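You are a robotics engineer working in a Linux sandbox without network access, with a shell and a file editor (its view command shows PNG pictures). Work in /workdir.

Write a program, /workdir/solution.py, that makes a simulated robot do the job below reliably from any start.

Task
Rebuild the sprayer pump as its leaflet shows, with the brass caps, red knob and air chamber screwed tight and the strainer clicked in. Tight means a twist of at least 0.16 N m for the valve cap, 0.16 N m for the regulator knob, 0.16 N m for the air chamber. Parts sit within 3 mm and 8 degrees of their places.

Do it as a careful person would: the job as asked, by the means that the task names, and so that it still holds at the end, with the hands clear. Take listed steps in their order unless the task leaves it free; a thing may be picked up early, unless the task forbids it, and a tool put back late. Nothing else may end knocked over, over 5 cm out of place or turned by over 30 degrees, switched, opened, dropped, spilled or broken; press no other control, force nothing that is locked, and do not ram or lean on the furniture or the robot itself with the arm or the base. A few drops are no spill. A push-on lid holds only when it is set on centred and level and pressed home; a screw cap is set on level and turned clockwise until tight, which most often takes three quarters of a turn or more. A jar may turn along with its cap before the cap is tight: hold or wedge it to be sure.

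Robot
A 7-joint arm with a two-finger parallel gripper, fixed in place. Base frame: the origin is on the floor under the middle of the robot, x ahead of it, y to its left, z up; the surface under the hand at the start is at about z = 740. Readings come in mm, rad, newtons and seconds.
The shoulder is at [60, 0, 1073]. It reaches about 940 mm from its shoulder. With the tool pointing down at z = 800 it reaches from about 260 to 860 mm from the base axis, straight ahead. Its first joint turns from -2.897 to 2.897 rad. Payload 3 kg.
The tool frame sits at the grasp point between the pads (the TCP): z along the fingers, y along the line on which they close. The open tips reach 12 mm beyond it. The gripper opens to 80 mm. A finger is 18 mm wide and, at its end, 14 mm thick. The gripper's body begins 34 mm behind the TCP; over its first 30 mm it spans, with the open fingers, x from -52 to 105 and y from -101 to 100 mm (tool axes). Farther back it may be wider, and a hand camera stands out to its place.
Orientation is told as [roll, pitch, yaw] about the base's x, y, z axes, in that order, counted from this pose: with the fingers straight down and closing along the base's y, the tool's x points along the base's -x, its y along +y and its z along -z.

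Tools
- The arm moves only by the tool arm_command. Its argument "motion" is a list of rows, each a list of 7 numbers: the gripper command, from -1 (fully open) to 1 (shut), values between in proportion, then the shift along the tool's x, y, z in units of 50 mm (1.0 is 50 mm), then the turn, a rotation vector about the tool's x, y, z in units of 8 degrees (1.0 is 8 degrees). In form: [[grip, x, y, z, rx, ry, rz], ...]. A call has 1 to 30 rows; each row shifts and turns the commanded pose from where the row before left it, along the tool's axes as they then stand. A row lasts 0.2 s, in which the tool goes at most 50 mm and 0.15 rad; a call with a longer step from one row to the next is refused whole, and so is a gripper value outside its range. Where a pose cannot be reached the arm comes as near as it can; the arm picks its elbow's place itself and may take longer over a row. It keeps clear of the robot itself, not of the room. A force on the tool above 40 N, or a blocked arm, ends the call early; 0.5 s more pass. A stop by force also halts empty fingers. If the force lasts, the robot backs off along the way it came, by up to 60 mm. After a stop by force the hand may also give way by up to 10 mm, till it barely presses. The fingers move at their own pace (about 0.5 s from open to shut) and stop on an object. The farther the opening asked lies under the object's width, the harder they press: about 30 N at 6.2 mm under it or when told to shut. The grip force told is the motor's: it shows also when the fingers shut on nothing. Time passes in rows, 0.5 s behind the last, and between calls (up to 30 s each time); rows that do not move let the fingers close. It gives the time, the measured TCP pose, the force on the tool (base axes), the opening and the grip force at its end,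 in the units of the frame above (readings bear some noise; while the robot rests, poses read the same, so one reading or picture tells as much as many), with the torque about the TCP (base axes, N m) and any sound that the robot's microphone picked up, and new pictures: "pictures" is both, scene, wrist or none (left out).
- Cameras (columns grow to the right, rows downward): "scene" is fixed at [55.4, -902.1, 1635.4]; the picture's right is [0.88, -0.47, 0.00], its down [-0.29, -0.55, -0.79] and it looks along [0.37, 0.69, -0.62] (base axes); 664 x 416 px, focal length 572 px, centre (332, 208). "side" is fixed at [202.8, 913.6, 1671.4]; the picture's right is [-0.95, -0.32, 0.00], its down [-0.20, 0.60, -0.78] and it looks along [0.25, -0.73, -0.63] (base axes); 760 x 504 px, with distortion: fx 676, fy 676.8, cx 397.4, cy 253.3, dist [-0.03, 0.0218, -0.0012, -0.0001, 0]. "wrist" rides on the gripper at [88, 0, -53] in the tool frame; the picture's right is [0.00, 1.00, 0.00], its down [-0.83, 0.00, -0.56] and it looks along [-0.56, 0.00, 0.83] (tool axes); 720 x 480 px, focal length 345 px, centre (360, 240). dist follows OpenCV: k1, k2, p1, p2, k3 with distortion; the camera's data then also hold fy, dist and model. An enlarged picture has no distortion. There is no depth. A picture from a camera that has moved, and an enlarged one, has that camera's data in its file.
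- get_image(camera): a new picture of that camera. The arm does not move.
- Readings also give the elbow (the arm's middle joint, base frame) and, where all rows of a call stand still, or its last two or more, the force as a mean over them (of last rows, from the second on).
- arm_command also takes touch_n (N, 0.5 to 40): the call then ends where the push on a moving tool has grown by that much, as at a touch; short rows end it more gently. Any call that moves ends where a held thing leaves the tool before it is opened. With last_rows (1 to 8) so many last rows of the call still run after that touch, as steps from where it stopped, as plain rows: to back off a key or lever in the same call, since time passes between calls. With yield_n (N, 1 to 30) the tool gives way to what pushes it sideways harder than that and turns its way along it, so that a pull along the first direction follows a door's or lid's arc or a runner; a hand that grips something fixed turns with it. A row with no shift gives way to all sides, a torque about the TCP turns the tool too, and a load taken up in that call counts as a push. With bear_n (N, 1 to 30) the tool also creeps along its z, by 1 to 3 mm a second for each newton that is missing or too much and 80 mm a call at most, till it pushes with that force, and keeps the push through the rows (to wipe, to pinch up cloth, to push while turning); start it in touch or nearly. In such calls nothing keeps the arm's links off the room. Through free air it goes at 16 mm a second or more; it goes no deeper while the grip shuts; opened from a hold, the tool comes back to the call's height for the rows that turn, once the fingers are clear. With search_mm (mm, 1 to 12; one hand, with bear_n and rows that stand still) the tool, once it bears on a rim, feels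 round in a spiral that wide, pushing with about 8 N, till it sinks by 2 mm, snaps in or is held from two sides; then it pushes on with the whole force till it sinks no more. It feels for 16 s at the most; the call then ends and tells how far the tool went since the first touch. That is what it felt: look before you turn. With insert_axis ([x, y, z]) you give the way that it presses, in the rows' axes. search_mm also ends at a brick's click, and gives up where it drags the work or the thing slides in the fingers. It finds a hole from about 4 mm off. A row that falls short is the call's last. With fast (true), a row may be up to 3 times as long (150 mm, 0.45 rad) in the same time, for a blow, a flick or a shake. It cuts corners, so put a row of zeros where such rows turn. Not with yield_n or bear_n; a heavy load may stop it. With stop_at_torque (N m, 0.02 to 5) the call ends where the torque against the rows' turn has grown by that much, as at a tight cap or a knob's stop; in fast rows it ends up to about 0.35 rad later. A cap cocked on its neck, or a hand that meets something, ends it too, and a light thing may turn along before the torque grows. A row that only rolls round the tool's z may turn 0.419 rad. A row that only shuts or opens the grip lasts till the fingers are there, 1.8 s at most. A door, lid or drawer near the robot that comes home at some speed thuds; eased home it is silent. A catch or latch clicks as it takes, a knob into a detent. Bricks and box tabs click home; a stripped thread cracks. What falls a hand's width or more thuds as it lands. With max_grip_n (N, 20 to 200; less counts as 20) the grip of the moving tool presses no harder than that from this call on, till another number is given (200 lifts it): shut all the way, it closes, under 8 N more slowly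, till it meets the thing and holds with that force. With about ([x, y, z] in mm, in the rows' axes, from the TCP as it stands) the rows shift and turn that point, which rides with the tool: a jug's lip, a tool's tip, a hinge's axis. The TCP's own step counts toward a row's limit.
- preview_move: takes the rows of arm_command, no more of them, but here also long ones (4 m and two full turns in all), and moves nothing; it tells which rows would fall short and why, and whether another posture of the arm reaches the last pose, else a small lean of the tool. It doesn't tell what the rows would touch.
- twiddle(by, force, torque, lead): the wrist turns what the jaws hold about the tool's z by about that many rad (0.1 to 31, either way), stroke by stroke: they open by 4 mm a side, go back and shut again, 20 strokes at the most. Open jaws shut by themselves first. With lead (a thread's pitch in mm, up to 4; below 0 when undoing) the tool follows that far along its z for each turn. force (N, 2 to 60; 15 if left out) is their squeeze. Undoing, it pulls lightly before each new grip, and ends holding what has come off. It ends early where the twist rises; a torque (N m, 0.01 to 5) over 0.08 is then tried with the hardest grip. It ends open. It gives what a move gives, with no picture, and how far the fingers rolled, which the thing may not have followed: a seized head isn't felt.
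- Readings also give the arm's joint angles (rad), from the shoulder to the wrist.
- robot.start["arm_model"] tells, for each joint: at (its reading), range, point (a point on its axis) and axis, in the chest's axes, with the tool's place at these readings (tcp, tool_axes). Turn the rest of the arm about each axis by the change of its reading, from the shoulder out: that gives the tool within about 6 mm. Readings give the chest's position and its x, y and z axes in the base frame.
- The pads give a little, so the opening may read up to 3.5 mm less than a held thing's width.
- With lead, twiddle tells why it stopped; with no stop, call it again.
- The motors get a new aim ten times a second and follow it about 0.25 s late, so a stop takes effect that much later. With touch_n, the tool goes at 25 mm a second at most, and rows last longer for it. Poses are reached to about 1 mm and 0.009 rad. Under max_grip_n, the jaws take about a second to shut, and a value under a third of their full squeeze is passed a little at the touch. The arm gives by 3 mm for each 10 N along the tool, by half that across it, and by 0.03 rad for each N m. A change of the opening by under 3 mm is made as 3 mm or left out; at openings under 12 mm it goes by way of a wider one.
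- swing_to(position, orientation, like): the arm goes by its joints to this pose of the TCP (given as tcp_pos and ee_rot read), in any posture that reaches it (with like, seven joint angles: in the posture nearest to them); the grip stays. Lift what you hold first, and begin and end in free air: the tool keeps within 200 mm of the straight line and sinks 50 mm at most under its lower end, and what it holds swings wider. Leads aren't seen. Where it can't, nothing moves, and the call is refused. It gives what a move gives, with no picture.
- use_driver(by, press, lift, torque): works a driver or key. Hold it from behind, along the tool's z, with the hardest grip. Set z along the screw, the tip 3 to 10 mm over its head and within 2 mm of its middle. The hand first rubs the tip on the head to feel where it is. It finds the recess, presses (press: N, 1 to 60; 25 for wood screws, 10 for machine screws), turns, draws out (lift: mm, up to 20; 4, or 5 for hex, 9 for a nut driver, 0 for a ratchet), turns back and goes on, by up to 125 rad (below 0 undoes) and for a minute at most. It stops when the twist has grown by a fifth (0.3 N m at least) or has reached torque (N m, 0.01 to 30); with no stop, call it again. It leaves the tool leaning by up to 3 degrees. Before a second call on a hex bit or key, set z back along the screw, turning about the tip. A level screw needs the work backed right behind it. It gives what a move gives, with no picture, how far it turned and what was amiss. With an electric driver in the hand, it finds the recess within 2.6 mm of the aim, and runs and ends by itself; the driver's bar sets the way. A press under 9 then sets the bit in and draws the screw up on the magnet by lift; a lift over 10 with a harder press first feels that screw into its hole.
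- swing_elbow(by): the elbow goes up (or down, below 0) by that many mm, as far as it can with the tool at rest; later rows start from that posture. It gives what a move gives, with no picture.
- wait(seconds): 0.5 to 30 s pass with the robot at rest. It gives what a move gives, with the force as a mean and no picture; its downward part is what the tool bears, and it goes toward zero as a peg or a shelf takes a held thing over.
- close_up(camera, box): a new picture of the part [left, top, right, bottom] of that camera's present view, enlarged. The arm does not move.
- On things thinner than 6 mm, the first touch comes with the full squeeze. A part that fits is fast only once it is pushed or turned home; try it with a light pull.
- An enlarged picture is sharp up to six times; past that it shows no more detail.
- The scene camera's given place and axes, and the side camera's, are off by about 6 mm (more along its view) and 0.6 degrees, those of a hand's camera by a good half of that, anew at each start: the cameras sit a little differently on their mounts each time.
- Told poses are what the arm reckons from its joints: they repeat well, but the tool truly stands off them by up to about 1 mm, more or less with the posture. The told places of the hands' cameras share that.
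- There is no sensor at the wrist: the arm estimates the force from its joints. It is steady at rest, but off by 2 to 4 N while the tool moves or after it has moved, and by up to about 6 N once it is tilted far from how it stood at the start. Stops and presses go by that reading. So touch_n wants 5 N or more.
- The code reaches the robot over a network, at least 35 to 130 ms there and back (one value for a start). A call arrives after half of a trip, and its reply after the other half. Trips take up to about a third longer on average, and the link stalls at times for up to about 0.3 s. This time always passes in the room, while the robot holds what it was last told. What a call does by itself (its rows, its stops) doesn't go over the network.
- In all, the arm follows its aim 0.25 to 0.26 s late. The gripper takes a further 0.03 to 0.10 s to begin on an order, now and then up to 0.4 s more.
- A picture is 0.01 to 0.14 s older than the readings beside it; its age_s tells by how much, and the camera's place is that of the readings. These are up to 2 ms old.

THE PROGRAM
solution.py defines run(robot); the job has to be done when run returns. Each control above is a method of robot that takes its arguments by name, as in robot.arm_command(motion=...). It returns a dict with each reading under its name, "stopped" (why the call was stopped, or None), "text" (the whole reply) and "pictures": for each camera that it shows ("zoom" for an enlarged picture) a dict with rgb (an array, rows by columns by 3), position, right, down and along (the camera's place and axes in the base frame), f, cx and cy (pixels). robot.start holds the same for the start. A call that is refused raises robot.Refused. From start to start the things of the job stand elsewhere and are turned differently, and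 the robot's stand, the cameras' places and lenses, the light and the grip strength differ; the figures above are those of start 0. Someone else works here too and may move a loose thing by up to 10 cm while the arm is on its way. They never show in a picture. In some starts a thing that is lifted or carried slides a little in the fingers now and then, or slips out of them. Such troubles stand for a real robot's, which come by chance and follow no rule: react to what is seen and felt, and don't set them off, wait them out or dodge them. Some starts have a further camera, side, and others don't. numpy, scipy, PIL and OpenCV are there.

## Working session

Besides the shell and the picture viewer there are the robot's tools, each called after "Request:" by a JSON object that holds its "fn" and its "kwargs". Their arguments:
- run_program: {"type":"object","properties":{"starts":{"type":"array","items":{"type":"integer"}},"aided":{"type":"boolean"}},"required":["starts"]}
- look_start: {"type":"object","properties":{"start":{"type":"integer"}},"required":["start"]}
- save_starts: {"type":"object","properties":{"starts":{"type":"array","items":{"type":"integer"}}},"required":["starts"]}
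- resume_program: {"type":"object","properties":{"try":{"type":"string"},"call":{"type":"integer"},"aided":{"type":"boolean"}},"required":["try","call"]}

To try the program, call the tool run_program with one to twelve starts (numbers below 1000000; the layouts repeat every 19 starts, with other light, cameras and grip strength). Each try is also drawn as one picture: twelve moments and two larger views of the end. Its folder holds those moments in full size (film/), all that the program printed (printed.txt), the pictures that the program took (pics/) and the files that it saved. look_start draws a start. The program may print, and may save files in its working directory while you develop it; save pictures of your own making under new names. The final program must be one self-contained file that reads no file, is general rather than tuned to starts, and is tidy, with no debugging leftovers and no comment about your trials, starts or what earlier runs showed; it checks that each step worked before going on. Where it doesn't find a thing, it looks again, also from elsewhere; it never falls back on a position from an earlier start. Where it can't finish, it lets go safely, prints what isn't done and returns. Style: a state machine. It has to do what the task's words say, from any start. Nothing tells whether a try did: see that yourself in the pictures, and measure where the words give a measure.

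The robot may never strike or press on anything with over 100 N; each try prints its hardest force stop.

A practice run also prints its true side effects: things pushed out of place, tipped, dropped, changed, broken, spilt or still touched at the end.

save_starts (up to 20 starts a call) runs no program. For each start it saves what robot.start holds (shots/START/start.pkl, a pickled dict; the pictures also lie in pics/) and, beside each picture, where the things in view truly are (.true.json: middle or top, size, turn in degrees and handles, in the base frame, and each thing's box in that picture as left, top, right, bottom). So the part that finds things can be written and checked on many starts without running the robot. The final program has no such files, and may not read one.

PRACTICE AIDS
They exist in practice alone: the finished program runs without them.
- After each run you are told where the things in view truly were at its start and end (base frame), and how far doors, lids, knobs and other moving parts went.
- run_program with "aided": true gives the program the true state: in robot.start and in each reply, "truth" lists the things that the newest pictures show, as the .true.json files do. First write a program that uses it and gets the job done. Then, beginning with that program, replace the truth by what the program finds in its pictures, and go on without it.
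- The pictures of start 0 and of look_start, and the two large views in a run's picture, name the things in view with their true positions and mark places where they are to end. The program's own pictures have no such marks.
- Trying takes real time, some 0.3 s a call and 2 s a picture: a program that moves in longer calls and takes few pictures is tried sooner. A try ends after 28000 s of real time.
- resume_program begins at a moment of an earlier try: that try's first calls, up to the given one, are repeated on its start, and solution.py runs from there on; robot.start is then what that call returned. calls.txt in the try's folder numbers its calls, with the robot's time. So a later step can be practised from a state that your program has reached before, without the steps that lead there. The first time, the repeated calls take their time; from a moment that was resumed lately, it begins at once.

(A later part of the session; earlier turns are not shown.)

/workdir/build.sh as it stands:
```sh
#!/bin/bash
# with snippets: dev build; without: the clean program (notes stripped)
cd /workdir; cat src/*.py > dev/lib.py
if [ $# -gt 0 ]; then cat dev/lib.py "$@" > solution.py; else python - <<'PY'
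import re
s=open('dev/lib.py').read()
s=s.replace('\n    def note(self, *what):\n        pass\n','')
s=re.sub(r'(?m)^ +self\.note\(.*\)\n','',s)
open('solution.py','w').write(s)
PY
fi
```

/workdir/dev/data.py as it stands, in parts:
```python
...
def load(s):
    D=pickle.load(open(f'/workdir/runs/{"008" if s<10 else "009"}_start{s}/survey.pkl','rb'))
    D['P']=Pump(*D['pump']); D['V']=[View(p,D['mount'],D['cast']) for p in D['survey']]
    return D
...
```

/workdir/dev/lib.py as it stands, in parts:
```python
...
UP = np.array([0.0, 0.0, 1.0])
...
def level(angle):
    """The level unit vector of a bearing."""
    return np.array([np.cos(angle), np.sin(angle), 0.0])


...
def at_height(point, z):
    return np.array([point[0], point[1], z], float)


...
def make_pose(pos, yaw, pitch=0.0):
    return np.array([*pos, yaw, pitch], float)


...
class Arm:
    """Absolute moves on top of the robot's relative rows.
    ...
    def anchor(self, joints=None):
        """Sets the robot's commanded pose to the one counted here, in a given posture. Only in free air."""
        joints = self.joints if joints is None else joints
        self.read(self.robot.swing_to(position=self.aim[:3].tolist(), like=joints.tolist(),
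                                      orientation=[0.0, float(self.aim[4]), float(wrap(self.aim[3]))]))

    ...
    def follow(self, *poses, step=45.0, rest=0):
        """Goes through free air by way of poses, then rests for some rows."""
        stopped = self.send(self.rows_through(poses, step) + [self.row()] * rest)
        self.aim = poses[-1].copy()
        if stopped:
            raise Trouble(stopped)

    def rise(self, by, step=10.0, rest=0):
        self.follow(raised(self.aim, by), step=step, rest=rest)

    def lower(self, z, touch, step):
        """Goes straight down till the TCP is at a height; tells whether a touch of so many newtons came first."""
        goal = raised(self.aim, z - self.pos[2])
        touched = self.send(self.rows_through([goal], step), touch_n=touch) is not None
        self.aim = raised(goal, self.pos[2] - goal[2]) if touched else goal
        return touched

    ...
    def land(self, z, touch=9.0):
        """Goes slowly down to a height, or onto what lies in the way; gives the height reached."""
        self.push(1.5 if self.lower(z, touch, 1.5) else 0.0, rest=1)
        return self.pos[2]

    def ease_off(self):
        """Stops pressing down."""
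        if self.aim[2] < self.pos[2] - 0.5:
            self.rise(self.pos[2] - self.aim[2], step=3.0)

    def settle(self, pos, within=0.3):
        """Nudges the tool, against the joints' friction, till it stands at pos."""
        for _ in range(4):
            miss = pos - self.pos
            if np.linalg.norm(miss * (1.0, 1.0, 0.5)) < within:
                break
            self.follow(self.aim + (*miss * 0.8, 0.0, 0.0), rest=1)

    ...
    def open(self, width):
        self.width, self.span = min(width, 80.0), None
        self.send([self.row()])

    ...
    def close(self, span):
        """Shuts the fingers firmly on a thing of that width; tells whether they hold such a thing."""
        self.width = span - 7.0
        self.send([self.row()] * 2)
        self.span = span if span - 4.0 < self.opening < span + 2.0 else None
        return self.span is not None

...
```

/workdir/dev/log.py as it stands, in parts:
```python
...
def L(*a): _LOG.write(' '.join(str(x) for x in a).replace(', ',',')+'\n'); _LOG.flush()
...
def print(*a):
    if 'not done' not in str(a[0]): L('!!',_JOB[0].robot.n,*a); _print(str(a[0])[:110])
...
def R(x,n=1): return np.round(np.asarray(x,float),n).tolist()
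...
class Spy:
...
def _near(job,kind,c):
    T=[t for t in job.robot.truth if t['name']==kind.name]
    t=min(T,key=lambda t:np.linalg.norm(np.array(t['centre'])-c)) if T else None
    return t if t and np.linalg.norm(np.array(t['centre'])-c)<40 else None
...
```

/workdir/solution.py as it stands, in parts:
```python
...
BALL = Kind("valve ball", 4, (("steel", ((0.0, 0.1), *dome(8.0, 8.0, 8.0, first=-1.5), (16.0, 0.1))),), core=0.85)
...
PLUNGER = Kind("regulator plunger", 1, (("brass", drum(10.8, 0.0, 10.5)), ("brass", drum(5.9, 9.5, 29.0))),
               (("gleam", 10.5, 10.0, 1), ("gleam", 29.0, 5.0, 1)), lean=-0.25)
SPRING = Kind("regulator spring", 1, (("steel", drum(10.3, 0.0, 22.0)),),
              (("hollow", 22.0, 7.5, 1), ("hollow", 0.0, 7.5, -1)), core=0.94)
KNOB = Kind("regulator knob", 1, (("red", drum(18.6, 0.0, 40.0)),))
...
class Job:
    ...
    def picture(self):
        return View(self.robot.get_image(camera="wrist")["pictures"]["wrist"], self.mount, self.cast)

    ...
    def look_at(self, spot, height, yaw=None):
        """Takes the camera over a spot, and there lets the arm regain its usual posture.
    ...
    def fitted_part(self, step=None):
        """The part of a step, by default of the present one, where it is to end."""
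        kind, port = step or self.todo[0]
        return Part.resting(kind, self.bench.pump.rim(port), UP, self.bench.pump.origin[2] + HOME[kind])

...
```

View /workdir/dev/m.png

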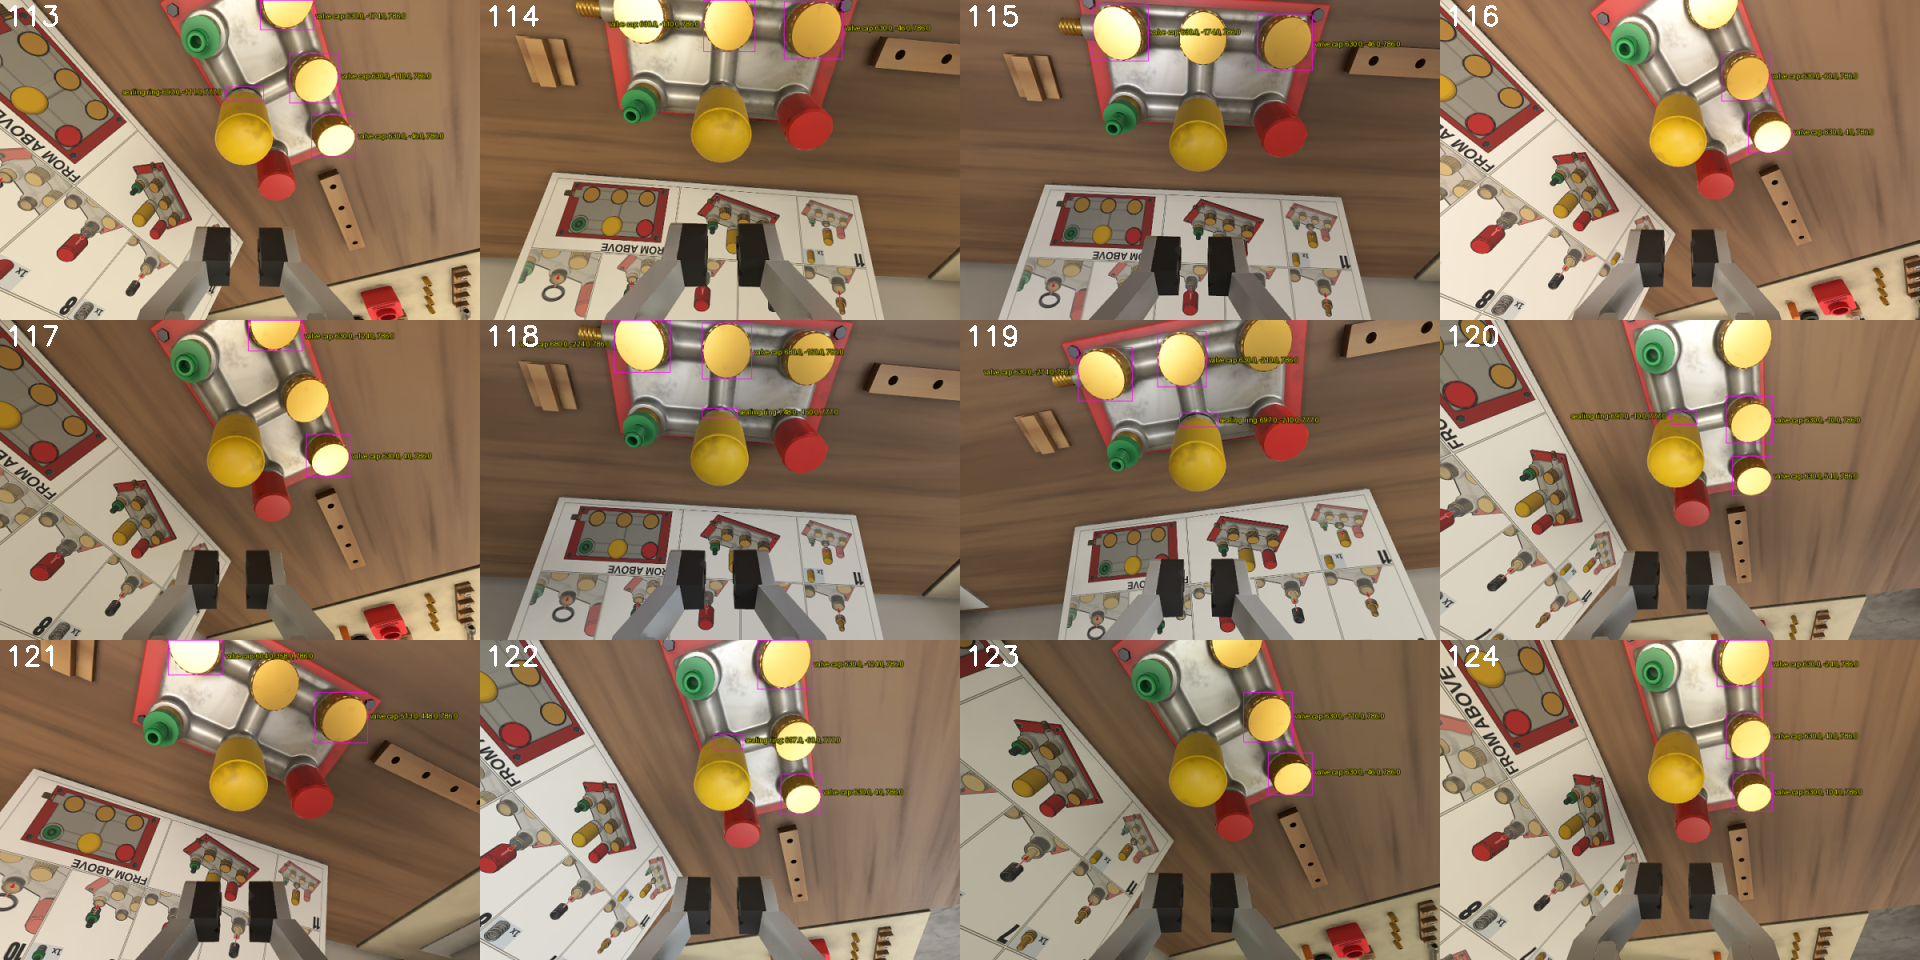

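```bash
cd /workdir && python -c "
import cv2,numpy as np
fs=['runs/060_start113/pics/112_zoom.png','runs/060_start124/pics/910_zoom.png']
ims=[cv2.imread(f) for f in fs]
f=cv2.imread('runs/060_start124/film.png')[600:1000,0:640]; ims.append(f)
ims=[cv2.resize(i,(int(i.shape[1]*400/i.shape[0]),400)) for i in ims]
cv2.imwrite('dev/m.png',np.hstack(ims))"; sed -n 1,100p solution.py
```

```text
"""Rebuilds the sprayer pump from its loose parts, in the order of its leaflet.

Lengths are in mm, angles in rad. The tool is always held with its closing axis level, so that
its orientation is a yaw about the vertical and a pitch about that axis (above 0: camera side up).
"""
from dataclasses import dataclass, field, replace
from enum import Enum, auto
from functools import cached_property, lru_cache
from itertools import islice, product

import cv2
import numpy as np
from scipy.ndimage import gaussian_filter1d, map_coordinates
from scipy.optimize import least_squares
from scipy.spatial import cKDTree
from scipy.spatial.transform import Rotation

# ------------------------------------------------------------------------------------ geometry

UP = np.array([0.0, 0.0, 1.0])
TABLE_Z = 740.0
SHOULDER_X = 60.0
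YAW_MIDDLE = 0.78                       # the middle of the last joint's range, counted from the arm's bearing
CAMERA_AT = np.array([88.0, 0.0, -53.0])
CAMERA_AXES = np.array([[0.0, -0.827, -0.562], [1.0, 0.0, 0.0], [0.0, -0.562, 0.827]])
TIP = 12.0                              # how far the fingertips reach beyond the TCP


def unit(v):
    return v / np.linalg.norm(v, axis=-1, keepdims=True)


def wrap(angle):
    return (angle + np.pi) % (2 * np.pi) - np.pi


def level(angle):
    """The level unit vector of a bearing."""
    return np.array([np.cos(angle), np.sin(angle), 0.0])


def turn_z(angle):
    c, s = np.cos(angle), np.sin(angle)
    return np.array([[c, -s, 0.0], [s, c, 0.0], [0.0, 0.0, 1.0]])


def tool_axes(yaw, pitch=0.0):
    c, s = np.cos(pitch), np.sin(pitch)
    return turn_z(yaw) @ np.array([[-c, 0.0, -s], [0.0, 1.0, 0.0], [s, 0.0, -c]])


def bearing(point):
    return np.arctan2(point[1], point[0] - SHOULDER_X)


def at_height(point, z):
    return np.array([point[0], point[1], z], float)


def apart(a, b):
    """The level distance of two points."""
    return float(np.hypot(a[0] - b[0], a[1] - b[1]))


def circle(count):
    angles = np.arange(count) * 2 * np.pi / count
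    return np.column_stack([np.cos(angles), np.sin(angles), np.zeros(count)])


def corners(low, high):
    return np.array([(x, y, z) for x in (low[0], high[0]) for y in (low[1], high[1]) for z in (low[2], high[2])], float)


def lattice(low, high, spacing):
    """Points all over the surface of a box."""
    ticks = [np.linspace(a, b, int(np.ceil((b - a) / spacing)) + 1) for a, b in zip(low, high)]
    points = np.stack(np.meshgrid(*ticks), axis=-1).reshape(-1, 3)
    return points[np.any((points == low) | (points == high), axis=1)]


def make_pose(pos, yaw, pitch=0.0):
    return np.array([*pos, yaw, pitch], float)


def raised(pose, by):
    return pose + (0.0, 0.0, by, 0.0, 0.0)


def camera_pose(eye, yaw, pitch=0.0):
    """The pose that puts the hand camera at eye."""
    return make_pose(eye - tool_axes(yaw, pitch) @ CAMERA_AT, yaw, pitch)


class Trouble(Exception):
    """A step did not go as planned."""


# ------------------------------------------------------------------------------------- the arm

# Balls that fill the forearm: the share of the way from wrist to elbow, and how far they stand out to its left.
```

View /workdir/dev/m.png

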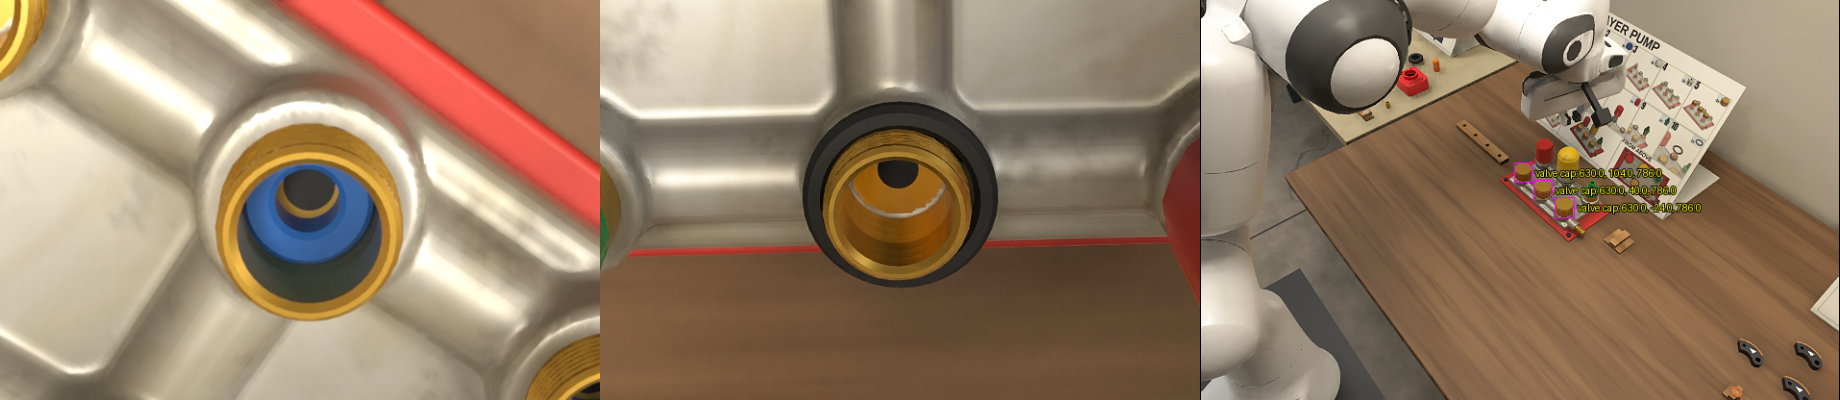

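```bash
cd /workdir; cat > dev/tilt.py <<'EOF'
# dev: logs the true offset and tilt of each part once it is fitted
def setup(job):
    check=job.check
    def checked():
        step=job.todo[0]; n=len(job.todo); part=job.fitted_part(); state=check()
        if len(job.todo)<n and step[0] not in (BALL,):
            job.look_at(part.centre,190.0); job.picture()
            for k in ([step[0]]+[PLUNGER]*(step[0] in (SPRING,KNOB))+[SPRING]*(step[0] is KNOB)):
                p=job.fitted_part((k,step[1])); t=_near(job,k,p.centre)
                L('TILT',step[0].name.split()[-1],k.name.split()[-1],t and (R(np.array(t['centre'])-p.centre),t['tilt']))
        return state
    job.check=checked
EOF
./build.sh dev/log.py dev/tilt.py
```

```text
(no output)
```

Request:
{"fn": "run_program", "kwargs": {"starts": [117,122], "aided": true}}

```text
start 117: the program ran to its end; ended at 1841 s after 1000 calls; force stops 0; side effects: none; picture: runs/061_start117/film.png
truly, at the start (base frame, mm): valve seat middle [773.0, 160.0, 744.0], turned 31.0 degrees; valve ball middle [815.0, 173.0, 748.0], turned -99.0 degrees; valve seat middle [504.0, 234.0, 744.0], turned 92.0 degrees; valve ball middle [581.0, 80.0, 748.0], turned 84.0 degrees; valve seat middle [729.0, 104.0, 744.0], turned -14.0 degrees; valve ball middle [753.0, 208.0, 748.0], turned -89.0 degrees; valve seat middle [745.0, 2.0, 744.0], turned 7.0 degrees; valve ball middle [595.0, 196.0, 748.0], turned 127.0 degrees; valve cage middle [852.0, 282.0, 751.0], turned 21.0 degrees; valve cage middle [421.0, 200.0, 751.0], turned -167.0 degrees; valve cage middle [528.0, 39.0, 751.0], turned 25.0 degrees; regulator plunger middle [460.0, -66.0, 754.0], turned -89.0 degrees; regulator spring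 middle [617.0, 310.0, 751.0], turned -137.0 degrees; sealing ring middle [680.0, -235.0, 757.0], turned -90.0 degrees; valve cap middle [786.0, -121.0, 751.0], turned 120.0 degrees; valve cap middle [857.0, -309.0, 751.0], turned -4.0 degrees
truly, at the end (base frame, mm): valve seat middle [630.0, 4.0, 766.0], turned 31.0 degrees; valve ball middle [697.0, 12.0, 776.0], turned 175.0 degrees; valve seat middle [630.0, -60.0, 766.0], turned 90.0 degrees; valve ball middle [630.0, -124.0, 776.0], turned 85.0 degrees; valve seat middle [630.0, -124.0, 766.0], turned -26.0 degrees; valve ball middle [630.0, 4.0, 776.0], turned -52.0 degrees; valve seat middle [697.0, 12.0, 766.0], turned 3.0 degrees; valve ball middle [630.0, -60.0, 776.0], turned 128.0 degrees; valve cage middle [630.0, -124.0, 782.0], turned 9.0 degrees; valve cage middle [630.0, -59.0, 782.0], turned -172.0 degrees; valve cage middle [630.0, 4.0, 782.0], turned 21.0 degrees; regulator plunger middle [699.0, 13.0, 798.0], turned -84.0 degrees; regulator spring middle [700.0, 13.0, 805.0], turned -145.0 degrees; sealing ring middle [699.0, -60.0, 777.0], turned -85.0 degrees; valve cap middle [630.0, 4.0, 786.0], turned 118.0 degrees; valve cap middle [630.0, -124.0, 786.0], turned 19.0 degrees
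the valve seat seems to have been moved
the valve seat is not where it was

start 122: the program ran to its end; ended at 1763 s after 986 calls; force stops 2, the hardest at 40 N; side effects: none; picture: runs/061_start122/film.png
truly, at the start (base frame, mm): valve seat middle [575.0, 302.0, 744.0], turned 104.0 degrees; valve ball middle [511.0, -45.0, 748.0], turned 85.0 degrees; valve seat middle [696.0, 333.0, 744.0], turned -82.0 degrees; valve ball middle [539.0, 23.0, 748.0], turned 8.0 degrees; valve seat middle [543.0, 85.0, 744.0], turned 33.0 degrees; valve ball middle [712.0, 227.0, 748.0], turned 95.0 degrees; valve seat middle [505.0, 314.0, 744.0], turned -68.0 degrees; valve ball middle [538.0, 130.0, 748.0], turned 11.0 degrees; valve cage middle [590.0, 181.0, 751.0], turned -85.0 degrees; valve cage middle [401.0, 241.0, 751.0], turned 20.0 degrees; valve cage middle [738.0, 150.0, 751.0], turned 20.0 degrees; regulator plunger middle [505.0, 215.0, 754.0], turned -74.0 degrees; regulator spring middle [874.0, 210.0, 751.0], turned -172.0 degrees; sealing ring middle [680.0, -235.0, 757.0], turned -90.0 degrees; valve cap middle [776.0, 81.0, 751.0], turned 49.0 degrees; valve cap middle [606.0, -289.0, 751.0], turned -112.0 degrees
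truly, at the end (base frame, mm): valve seat middle [630.0, 4.0, 766.0], turned 106.0 degrees; valve ball middle [630.0, -124.0, 776.0], turned 53.0 degrees; valve seat middle [630.0, -124.0, 766.0], turned -82.0 degrees; valve ball middle [630.0, -60.0, 776.0], turned 17.0 degrees; valve seat middle [699.0, 12.0, 766.0], turned 30.0 degrees; valve ball middle [699.0, 12.0, 776.0], turned 170.0 degrees; valve seat middle [630.0, -60.0, 766.0], turned -62.0 degrees; valve ball middle [630.0, 4.0, 776.0], turned 5.0 degrees; valve cage middle [630.0, 4.0, 782.0], turned -93.0 degrees; valve cage middle [630.0, -124.0, 782.0], turned 15.0 degrees; valve cage middle [630.0, -60.0, 782.0], turned 12.0 degrees; regulator plunger middle [697.0, 12.0, 798.0], turned -86.0 degrees; regulator spring middle [696.0, 13.0, 804.0], turned -176.0 degrees; sealing ring middle [698.0, -59.0, 777.0], turned -85.0 degrees; valve cap middle [630.0, 4.0, 786.0], turned 42.0 degrees; valve cap middle [630.0, -124.0, 786.0], turned -106.0 degrees
the valve cage is not where it was
insert: the part has slipped out of the fingers
```

```bash
cd /workdir && ./build.sh && cmp solution.py dev/solution_060.py && echo restored; for s in 117 122; do grep -h "TILT" runs/061_start$s/log.txt | cut -c6- | tr '\n' ';'; echo; grep -h "tight\|pressed" runs/061_start$s/log.txt | awk '{print $3,$4,$5,$NF}' | tr '\n' ';'; echo; done
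```

```text
restored
seat seat ([-0.7,-0.1,-0.8],0);seat seat ([-0.6,-0.1,-0.8],0);seat seat ([-0.4,-0.1,-0.8],0);seat seat ([-0.7,0.1,-0.8],0);cage cage ([-0.7,-0.1,-0.5],0);cage cage ([-0.6,0.9,-0.5],0);cage cage ([-0.4,-0.1,-0.5],0);cap cap ([-0.7,-0.1,-0.1],0);cap cap None;cap cap ([-0.4,-0.1,-0.1],0);plunger plunger ([0.3,1.1,-0.4],4);spring spring ([1.3,1.1,-0.4],4);spring plunger ([0.3,1.1,-0.4],4);knob knob None;knob plunger ([0.3,1.1,-0.4],4);knob spring ([1.3,1.1,-0.4],4);strainer strainer None;ring ring ([0.4,0.1,-0.4],0);chamber chamber None;
cap tight True 0.29;cap tight True 0.19;cap tight True 0.21;knob tight True 0.15;strainer pressed snap F[-11.0,2.0,17.0];chamber tight True 0.20;
seat seat ([0.9,-0.2,-0.4],0);seat seat ([0.7,-0.2,-0.4],0);seat seat ([0.4,-0.2,-0.4],0);seat seat ([1.0,-0.5,-0.4],0);cage cage ([0.9,-0.2,-0.1],0);cage cage ([0.7,-0.2,-0.1],0);cage cage ([0.4,-0.2,-0.1],0);cap cap ([0.9,-0.2,0.3],0);cap cap None;cap cap ([0.4,-0.2,0.3],0);plunger plunger ([-0.0,0.5,-0.0],6);spring spring ([-1.0,0.5,-1.0],7);spring plunger ([-0.0,-0.5,-0.0],7);knob knob None;knob plunger ([-0.0,-0.5,-0.0],7);knob spring ([-1.0,0.5,-1.0],7);strainer strainer None;ring ring ([0.7,0.5,-0.0],0);chamber chamber None;
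cap tight True 0.41;cap tight True 0.17;cap tight True 0.40;knob tight True 0.29;strainer pressed snap F[-7.0,1.0,20.0];chamber tight True 0.44;
```

```bash
cd /workdir; grep -h "plunger\|spring" runs/061_start122/log.txt | cut -c1-110; n=$(grep "plunger in high" runs/061_start122/log.txt | head -1 | sed 's/.*#\([0-9]*\) .*/\1/'); awk -v n=$n '$1>=n-4 && $1<=n+8' runs/061_start122/trace.txt | cut -c1-110; python -c "
import pickle; print(pickle.load(open('runs/061_start122/rec.pkl','rb'))['pump'])"; grep -n "RADIUS\|BORE_FLOOR =" src/40_pump.py | head -3; grep -n -A2 "^PLUNGER\|^SPRING" src/35_parts.py | head
```

```text
1086s #628 plunger pre FIT at[504.0,215.0,754.0] m0.94 y0.1 p0.0 fit[0.1,0.3] 0.93 sh1.00 co0.98 truth[1.1,0.5
1095s #635 plunger over o10.9 fit[-0.2,-0.0] 0.70 sh0.54 co0.94 truth([-0.1,-0.3,-0.4],0)
1102s #640 plunger in high -0.4 z809.6 o10.9 F[0.0,2.0,7.0]
1110s #646 plunger touch 0.3 z824.8 o0.0 F[2.0,1.0,6.0]
TILT plunger plunger ([-0.0,0.5,-0.0],6)
1129s #659 spring pre SHIFT at[874.0,211.0,751.0] m0.87 y2.5 p0.8 fit[0.2,-0.5] 0.79 sh1.00 co0.81 truth[0.5,-
1142s #667 spring down o20.3 fit[-0.2,0.2] 0.57 sh0.94 co0.67 truth([0.1,-0.4,0.4],0)
1161s #678 spring pre FIT at[577.0,110.0,751.0] m0.88 y-0.3 p0.0 fit[-0.5,0.1] 0.89 sh1.00 co1.00 truth[0.8,-0
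1170s #686 spring over o19.9 fit[0.0,-0.0] 0.76 sh0.44 co0.98 truth([-0.3,-0.4,-0.8],0)
1181s #694 spring in high -0.9 z812.7 o19.9 F[1.0,-1.0,5.0]
1188s #699 spring touch -0.2 z827.8 o0.0 F[2.0,-2.0,5.0]
TILT spring spring ([-1.0,0.5,-1.0],7)
TILT spring plunger ([-0.0,-0.5,-0.0],7)
TILT knob plunger ([-0.0,-0.5,-0.0],7)
TILT knob spring ([-1.0,0.5,-1.0],7)
636 1096.2 arm_command ['touch_n'] [697.3,12.3,823.0] [-0.001,-0.006,0.445] o10.9 g26.2 F[1.0,0.3,1.1] T[-0.17
637 1097.2 arm_command [] [697.2,12.3,823.1] [-0.001,-0.006,0.445] o10.9 g26.1 F[0.9,0.5,1.0] T[-0.17,0.05,0.1
638 1098.2 arm_command [] [697.2,12.4,823.1] [-0.001,-0.006,0.445] o10.9 g26.4 F[0.9,0.6,1.0] T[-0.22,0.05,0.1
639 1101.0 arm_command ['touch_n'] [697.7,12.7,809.6] [-0.003,-0.006,0.445] o10.9 g26.5 F[-0.1,1.6,6.9] T[-0.2
640 1101.9 arm_command [] [697.7,12.7,809.6] [-0.003,-0.006,0.445] o10.9 g26.0 F[-0.1,1.5,7.6] T[-0.24,-0.08,0
641 1102.7 arm_command [] [696.8,12.2,809.8] [-0.001,-0.006,0.445] o10.9 g26.3 F[1.0,2.0,3.8] T[-0.12,-0.09,0.
642 1104.0 arm_command [] [696.9,12.3,809.8] [-0.004,0.003,0.445] o17.9 g0.1 F[0.8,2.1,3.2] T[-0.26,-0.05,0.18
643 1105.1 arm_command [] [696.5,12.2,832.1] [-0.004,0.003,0.445] o17.9 g0.0 F[2.9,1.9,1.2] T[-0.13,0.09,0.14]
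644 1106.7 arm_command [] [696.7,12.1,832.2] [-0.004,0.003,0.445] o0.0 g29.4 F[2.8,1.9,1.5] T[-0.15,0.1,0.12] 
645 1109.1 arm_command ['touch_n'] [697.4,11.8,824.7] [-0.004,0.003,0.445] o0.0 g28.7 F[1.2,0.5,2.4] T[-0.2,-0
646 1110.0 arm_command [] [697.4,12.9,824.8] [-0.004,0.002,0.445] o0.0 g28.6 F[1.9,0.9,5.5] T[-0.15,0.0,0.04] 
647 1111.0 arm_command [] [696.3,12.2,838.0] [-0.004,0.003,0.447] o0.0 g28.7 F[1.8,3.6,0.8] T[-0.51,0.2,-0.01]
648 1111.8 swing_to ['position','like','orientation'] [696.4,12.2,837.9] [-0.003,0.003,0.445] o0.0 g29.0 F[1.8
(array([663.31887078, -59.6326353 , 739.7248121 ]), np.float64(0.00394001070502246))
7:BORE_FLOOR, BORE_RADIUS, RIM_RADIUS, DRAIN_RADIUS, NECK_RADIUS = 22.2, 12.0, 13.0, 4.3, 15.0
62:    size = DRAIN_RADIUS * view.scale(pump.origin)
79:        for height, radius in [(top, RIM_RADIUS)] + [(BORE_FLOOR, DRAIN_RADIUS)] * drains:
40:PLUNGER = Kind("regulator plunger", 1, (("brass", drum(10.8, 0.0, 10.5)), ("brass", drum(5.9, 9.5, 29.0))),
41-               (("gleam", 10.5, 10.0, 1), ("gleam", 29.0, 5.0, 1)), lean=-0.25)
42:SPRING = Kind("regulator spring", 1, (("steel", drum(10.3, 0.0, 22.0)),),
43-              (("hollow", 22.0, 7.5, 1), ("hollow", 0.0, 7.5, -1)), core=0.94)
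44-KNOB = Kind("regulator knob", 1, (("red", drum(18.6, 0.0, 40.0)),))
```

```bash
cd /workdir && cat > dev/res3.py <<'EOF'
# resume snippet: tilt of the plunger after release, touch and a sideways push
def run(robot):
    spy=Spy(robot); arm=Arm(spy); arm.width=4.8; rng=np.random.default_rng(0)
    yaw=arm.aim[3]; mid=np.array([697.85,12.0,809.7])
    def tilt():
        spy.get_image(camera='wrist'); T=[t for t in spy.truth if 'plunger' in t['name']]
        return T and f"{T[0]['tilt']}({T[0]['centre'][0]-698:.0f},{T[0]['centre'][1]-12:.0f})"
    arm.rise(6.0); arm.aim=make_pose(mid+UP*14,yaw); arm.anchor()
    for i,off in enumerate([0,0,0,0.5,0.5,0.5,1.0,1.0,1.0,1.6,1.6,1.6,2.5,2.5,2.5,3.5,3.5,3.5]):
        d=level(i*2.4); p=mid+d*off
        arm.follow(make_pose(p+UP*13,yaw),rest=1); arm.settle(p+UP*13,0.25)
        arm.land(p[2]-2.0); arm.ease_off(); s=f'off {off} at{R((arm.pos-mid)[:2])} held {tilt()}'
        arm.open(17.8); arm.rise(22.0); s+=f' released {tilt()}'
        arm.width=0.0; arm.follow(make_pose(at_height(mid+d*0.7,arm.aim[2]),yaw),rest=3); arm.land(819.5,6.0); arm.rise(15.0); s+=f' touched {tilt()}'
        if i%3==2:
            arm.land(819.5,6.0); arm.follow(arm.aim+(*level(i*1.0)*6.0,0,0),step=1.5); arm.rise(15.0); s+=f' dragged {tilt()}'
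        L(s)
        arm.width=24.0; arm.aim=make_pose(mid+UP*30,yaw); arm.anchor(); arm.open(24.0); arm.lower(mid[2],9.0,5.0); arm.settle(mid,0.4)
        if not arm.close(11.8): L('no hold'); break
        arm.rise(13.0,step=4.0)
EOF
./build.sh dev/log.py dev/res3.py
```

```text
(no output)
```

Request:
{"fn": "resume_program", "kwargs": {"try": "061_start122", "call": 640, "aided": true}}

```text
start 122: the program ran to its end; ended at 1527 s after 378 calls; force stops 2, the hardest at 40 N; side effects: pump plunger is still touched; picture: runs/062_start122/film.png
truly, at the start (base frame, mm): valve seat middle [575.0, 302.0, 744.0], turned 104.0 degrees; valve ball middle [511.0, -45.0, 748.0], turned 85.0 degrees; valve seat middle [696.0, 333.0, 744.0], turned -82.0 degrees; valve ball middle [539.0, 23.0, 748.0], turned 8.0 degrees; valve seat middle [543.0, 85.0, 744.0], turned 33.0 degrees; valve ball middle [712.0, 227.0, 748.0], turned 95.0 degrees; valve seat middle [505.0, 314.0, 744.0], turned -68.0 degrees; valve ball middle [538.0, 130.0, 748.0], turned 11.0 degrees; valve cage middle [590.0, 181.0, 751.0], turned -85.0 degrees; valve cage middle [401.0, 241.0, 751.0], turned 20.0 degrees; valve cage middle [738.0, 150.0, 751.0], turned 20.0 degrees; regulator plunger middle [505.0, 215.0, 754.0], turned -74.0 degrees; regulator spring middle [874.0, 210.0, 751.0], turned -172.0 degrees; sealing ring middle [680.0, -235.0, 757.0], turned -90.0 degrees; valve cap middle [776.0, 81.0, 751.0], turned 49.0 degrees; valve cap middle [606.0, -289.0, 751.0], turned -112.0 degrees
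truly, at the end (base frame, mm): valve seat middle [630.0, 4.0, 766.0], turned 106.0 degrees; valve ball middle [630.0, -124.0, 776.0], turned 53.0 degrees; valve seat middle [630.0, -124.0, 766.0], turned -82.0 degrees; valve ball middle [630.0, -60.0, 776.0], turned 17.0 degrees; valve seat middle [698.0, 11.0, 766.0], turned 30.0 degrees; valve ball middle [698.0, 11.0, 776.0], turned 152.0 degrees; valve seat middle [630.0, -60.0, 766.0], turned -62.0 degrees; valve ball middle [630.0, 4.0, 776.0], turned 5.0 degrees; valve cage middle [630.0, 4.0, 782.0], turned -93.0 degrees; valve cage middle [630.0, -124.0, 782.0], turned 15.0 degrees; valve cage middle [630.0, -60.0, 782.0], turned 12.0 degrees; regulator plunger middle [703.0, 18.0, 799.0], turned -45.0 degrees; regulator spring middle [874.0, 210.0, 751.0], turned -172.0 degrees; sealing ring middle [680.0, -235.0, 757.0], turned -90.0 degrees; valve cap middle [630.0, 4.0, 786.0], turned 42.0 degrees; valve cap middle [630.0, -124.0, 786.0], turned -106.0 degrees
```

```bash
cd /workdir && ./build.sh; cut -c1-130 runs/062_start122/log.txt
```

```text
off 0 at[-0.1,0.2] held 0(0,0) released 7(-1,0) touched 7(-1,1)
off 0 at[-0.4,-0.1] held 3(0,-1) released 8(-1,0) touched 6(-1,1)
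off 0 at[0.4,0.1] held 3(0,-1) released 5(-1,0) touched 7(-1,1) dragged 9(-1,1)
  #86 arm_command stopped in row 2: the force on the tool passed its limit at 40 N (the readings are from after the stop); the c {
off 0.5 at[0.2,0.3] held 1(0,0) released 2(0,1) touched 6(1,1)
off 0.5 at[-0.1,0.2] held 7(1,0) released 7(1,0) touched 5(1,1)
off 0.5 at[0.1,0.4] held 6(1,0) released 6(1,0) touched 6(1,1) dragged 9(1,-1)
off 1.0 at[-0.1,0.7] held 5(1,1) released 5(1,1) touched 5(1,1)
off 1.0 at[-0.4,0.3] held 5(1,0) released 5(1,0) touched 5(1,0)
off 1.0 at[0.4,0.5] held 6(2,0) released 1(1,0) touched 4(1,0) dragged 9(1,1)
off 1.6 at[-0.6,0.7] held 5(1,1) released 5(1,1) touched 7(1,1)
off 1.6 at[0.6,-0.9] held 7(2,-1) released 5(1,0) touched 6(1,0)
off 1.6 at[-0.1,0.7] held 7(1,1) released 7(1,1) touched 5(1,0) dragged 13(1,-2)
off 2.5 at[-1.6,-0.7] held 0(0,0) released 3(0,-1) touched 4(1,0)
off 2.5 at[1.5,0.4] held 2(2,0) released 8(1,0) touched 7(1,0)
off 2.5 at[-0.4,1.1] held 4(0,1) released 3(0,1) touched 2(0,1) dragged 13(0,2)
off 3.5 at[-0.2,-3.3] held 6(1,-4) released 62(4,7) touched 61(4,7)
no hold
```

```bash
cd /workdir && wc -l src/*.py solution.py && cmp solution.py dev/solution_060.py && echo same
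```

```text
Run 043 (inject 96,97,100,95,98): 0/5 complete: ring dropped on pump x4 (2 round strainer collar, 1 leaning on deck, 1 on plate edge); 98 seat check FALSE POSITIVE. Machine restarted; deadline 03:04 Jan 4
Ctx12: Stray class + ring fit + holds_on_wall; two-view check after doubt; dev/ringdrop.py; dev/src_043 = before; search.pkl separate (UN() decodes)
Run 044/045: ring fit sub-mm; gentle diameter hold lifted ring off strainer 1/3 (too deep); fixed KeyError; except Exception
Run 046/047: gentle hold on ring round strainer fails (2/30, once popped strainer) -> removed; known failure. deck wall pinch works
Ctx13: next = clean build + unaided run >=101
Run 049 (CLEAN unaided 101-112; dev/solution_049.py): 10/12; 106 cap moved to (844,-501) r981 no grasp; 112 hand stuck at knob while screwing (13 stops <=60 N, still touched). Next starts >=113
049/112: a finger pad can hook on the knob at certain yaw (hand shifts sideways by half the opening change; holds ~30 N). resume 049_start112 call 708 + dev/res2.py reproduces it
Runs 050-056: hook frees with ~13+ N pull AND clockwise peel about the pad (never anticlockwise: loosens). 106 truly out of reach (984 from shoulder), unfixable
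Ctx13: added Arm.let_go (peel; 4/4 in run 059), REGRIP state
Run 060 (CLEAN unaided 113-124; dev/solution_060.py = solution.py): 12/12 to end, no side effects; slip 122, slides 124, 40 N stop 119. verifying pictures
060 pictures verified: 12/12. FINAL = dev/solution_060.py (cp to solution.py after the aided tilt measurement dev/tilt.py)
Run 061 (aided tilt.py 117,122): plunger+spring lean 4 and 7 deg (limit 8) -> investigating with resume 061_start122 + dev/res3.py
    96 src/10_core.py
   258 src/20_arm.py
    82 src/30_view.py
   142 src/35_parts.py
   122 src/40_pump.py
   329 src/45_station.py
   145 src/50_bench.py
   106 src/55_stray.py
   360 src/60_plan.py
   721 src/70_job.py
  2338 solution.py
  4699 total
same
```

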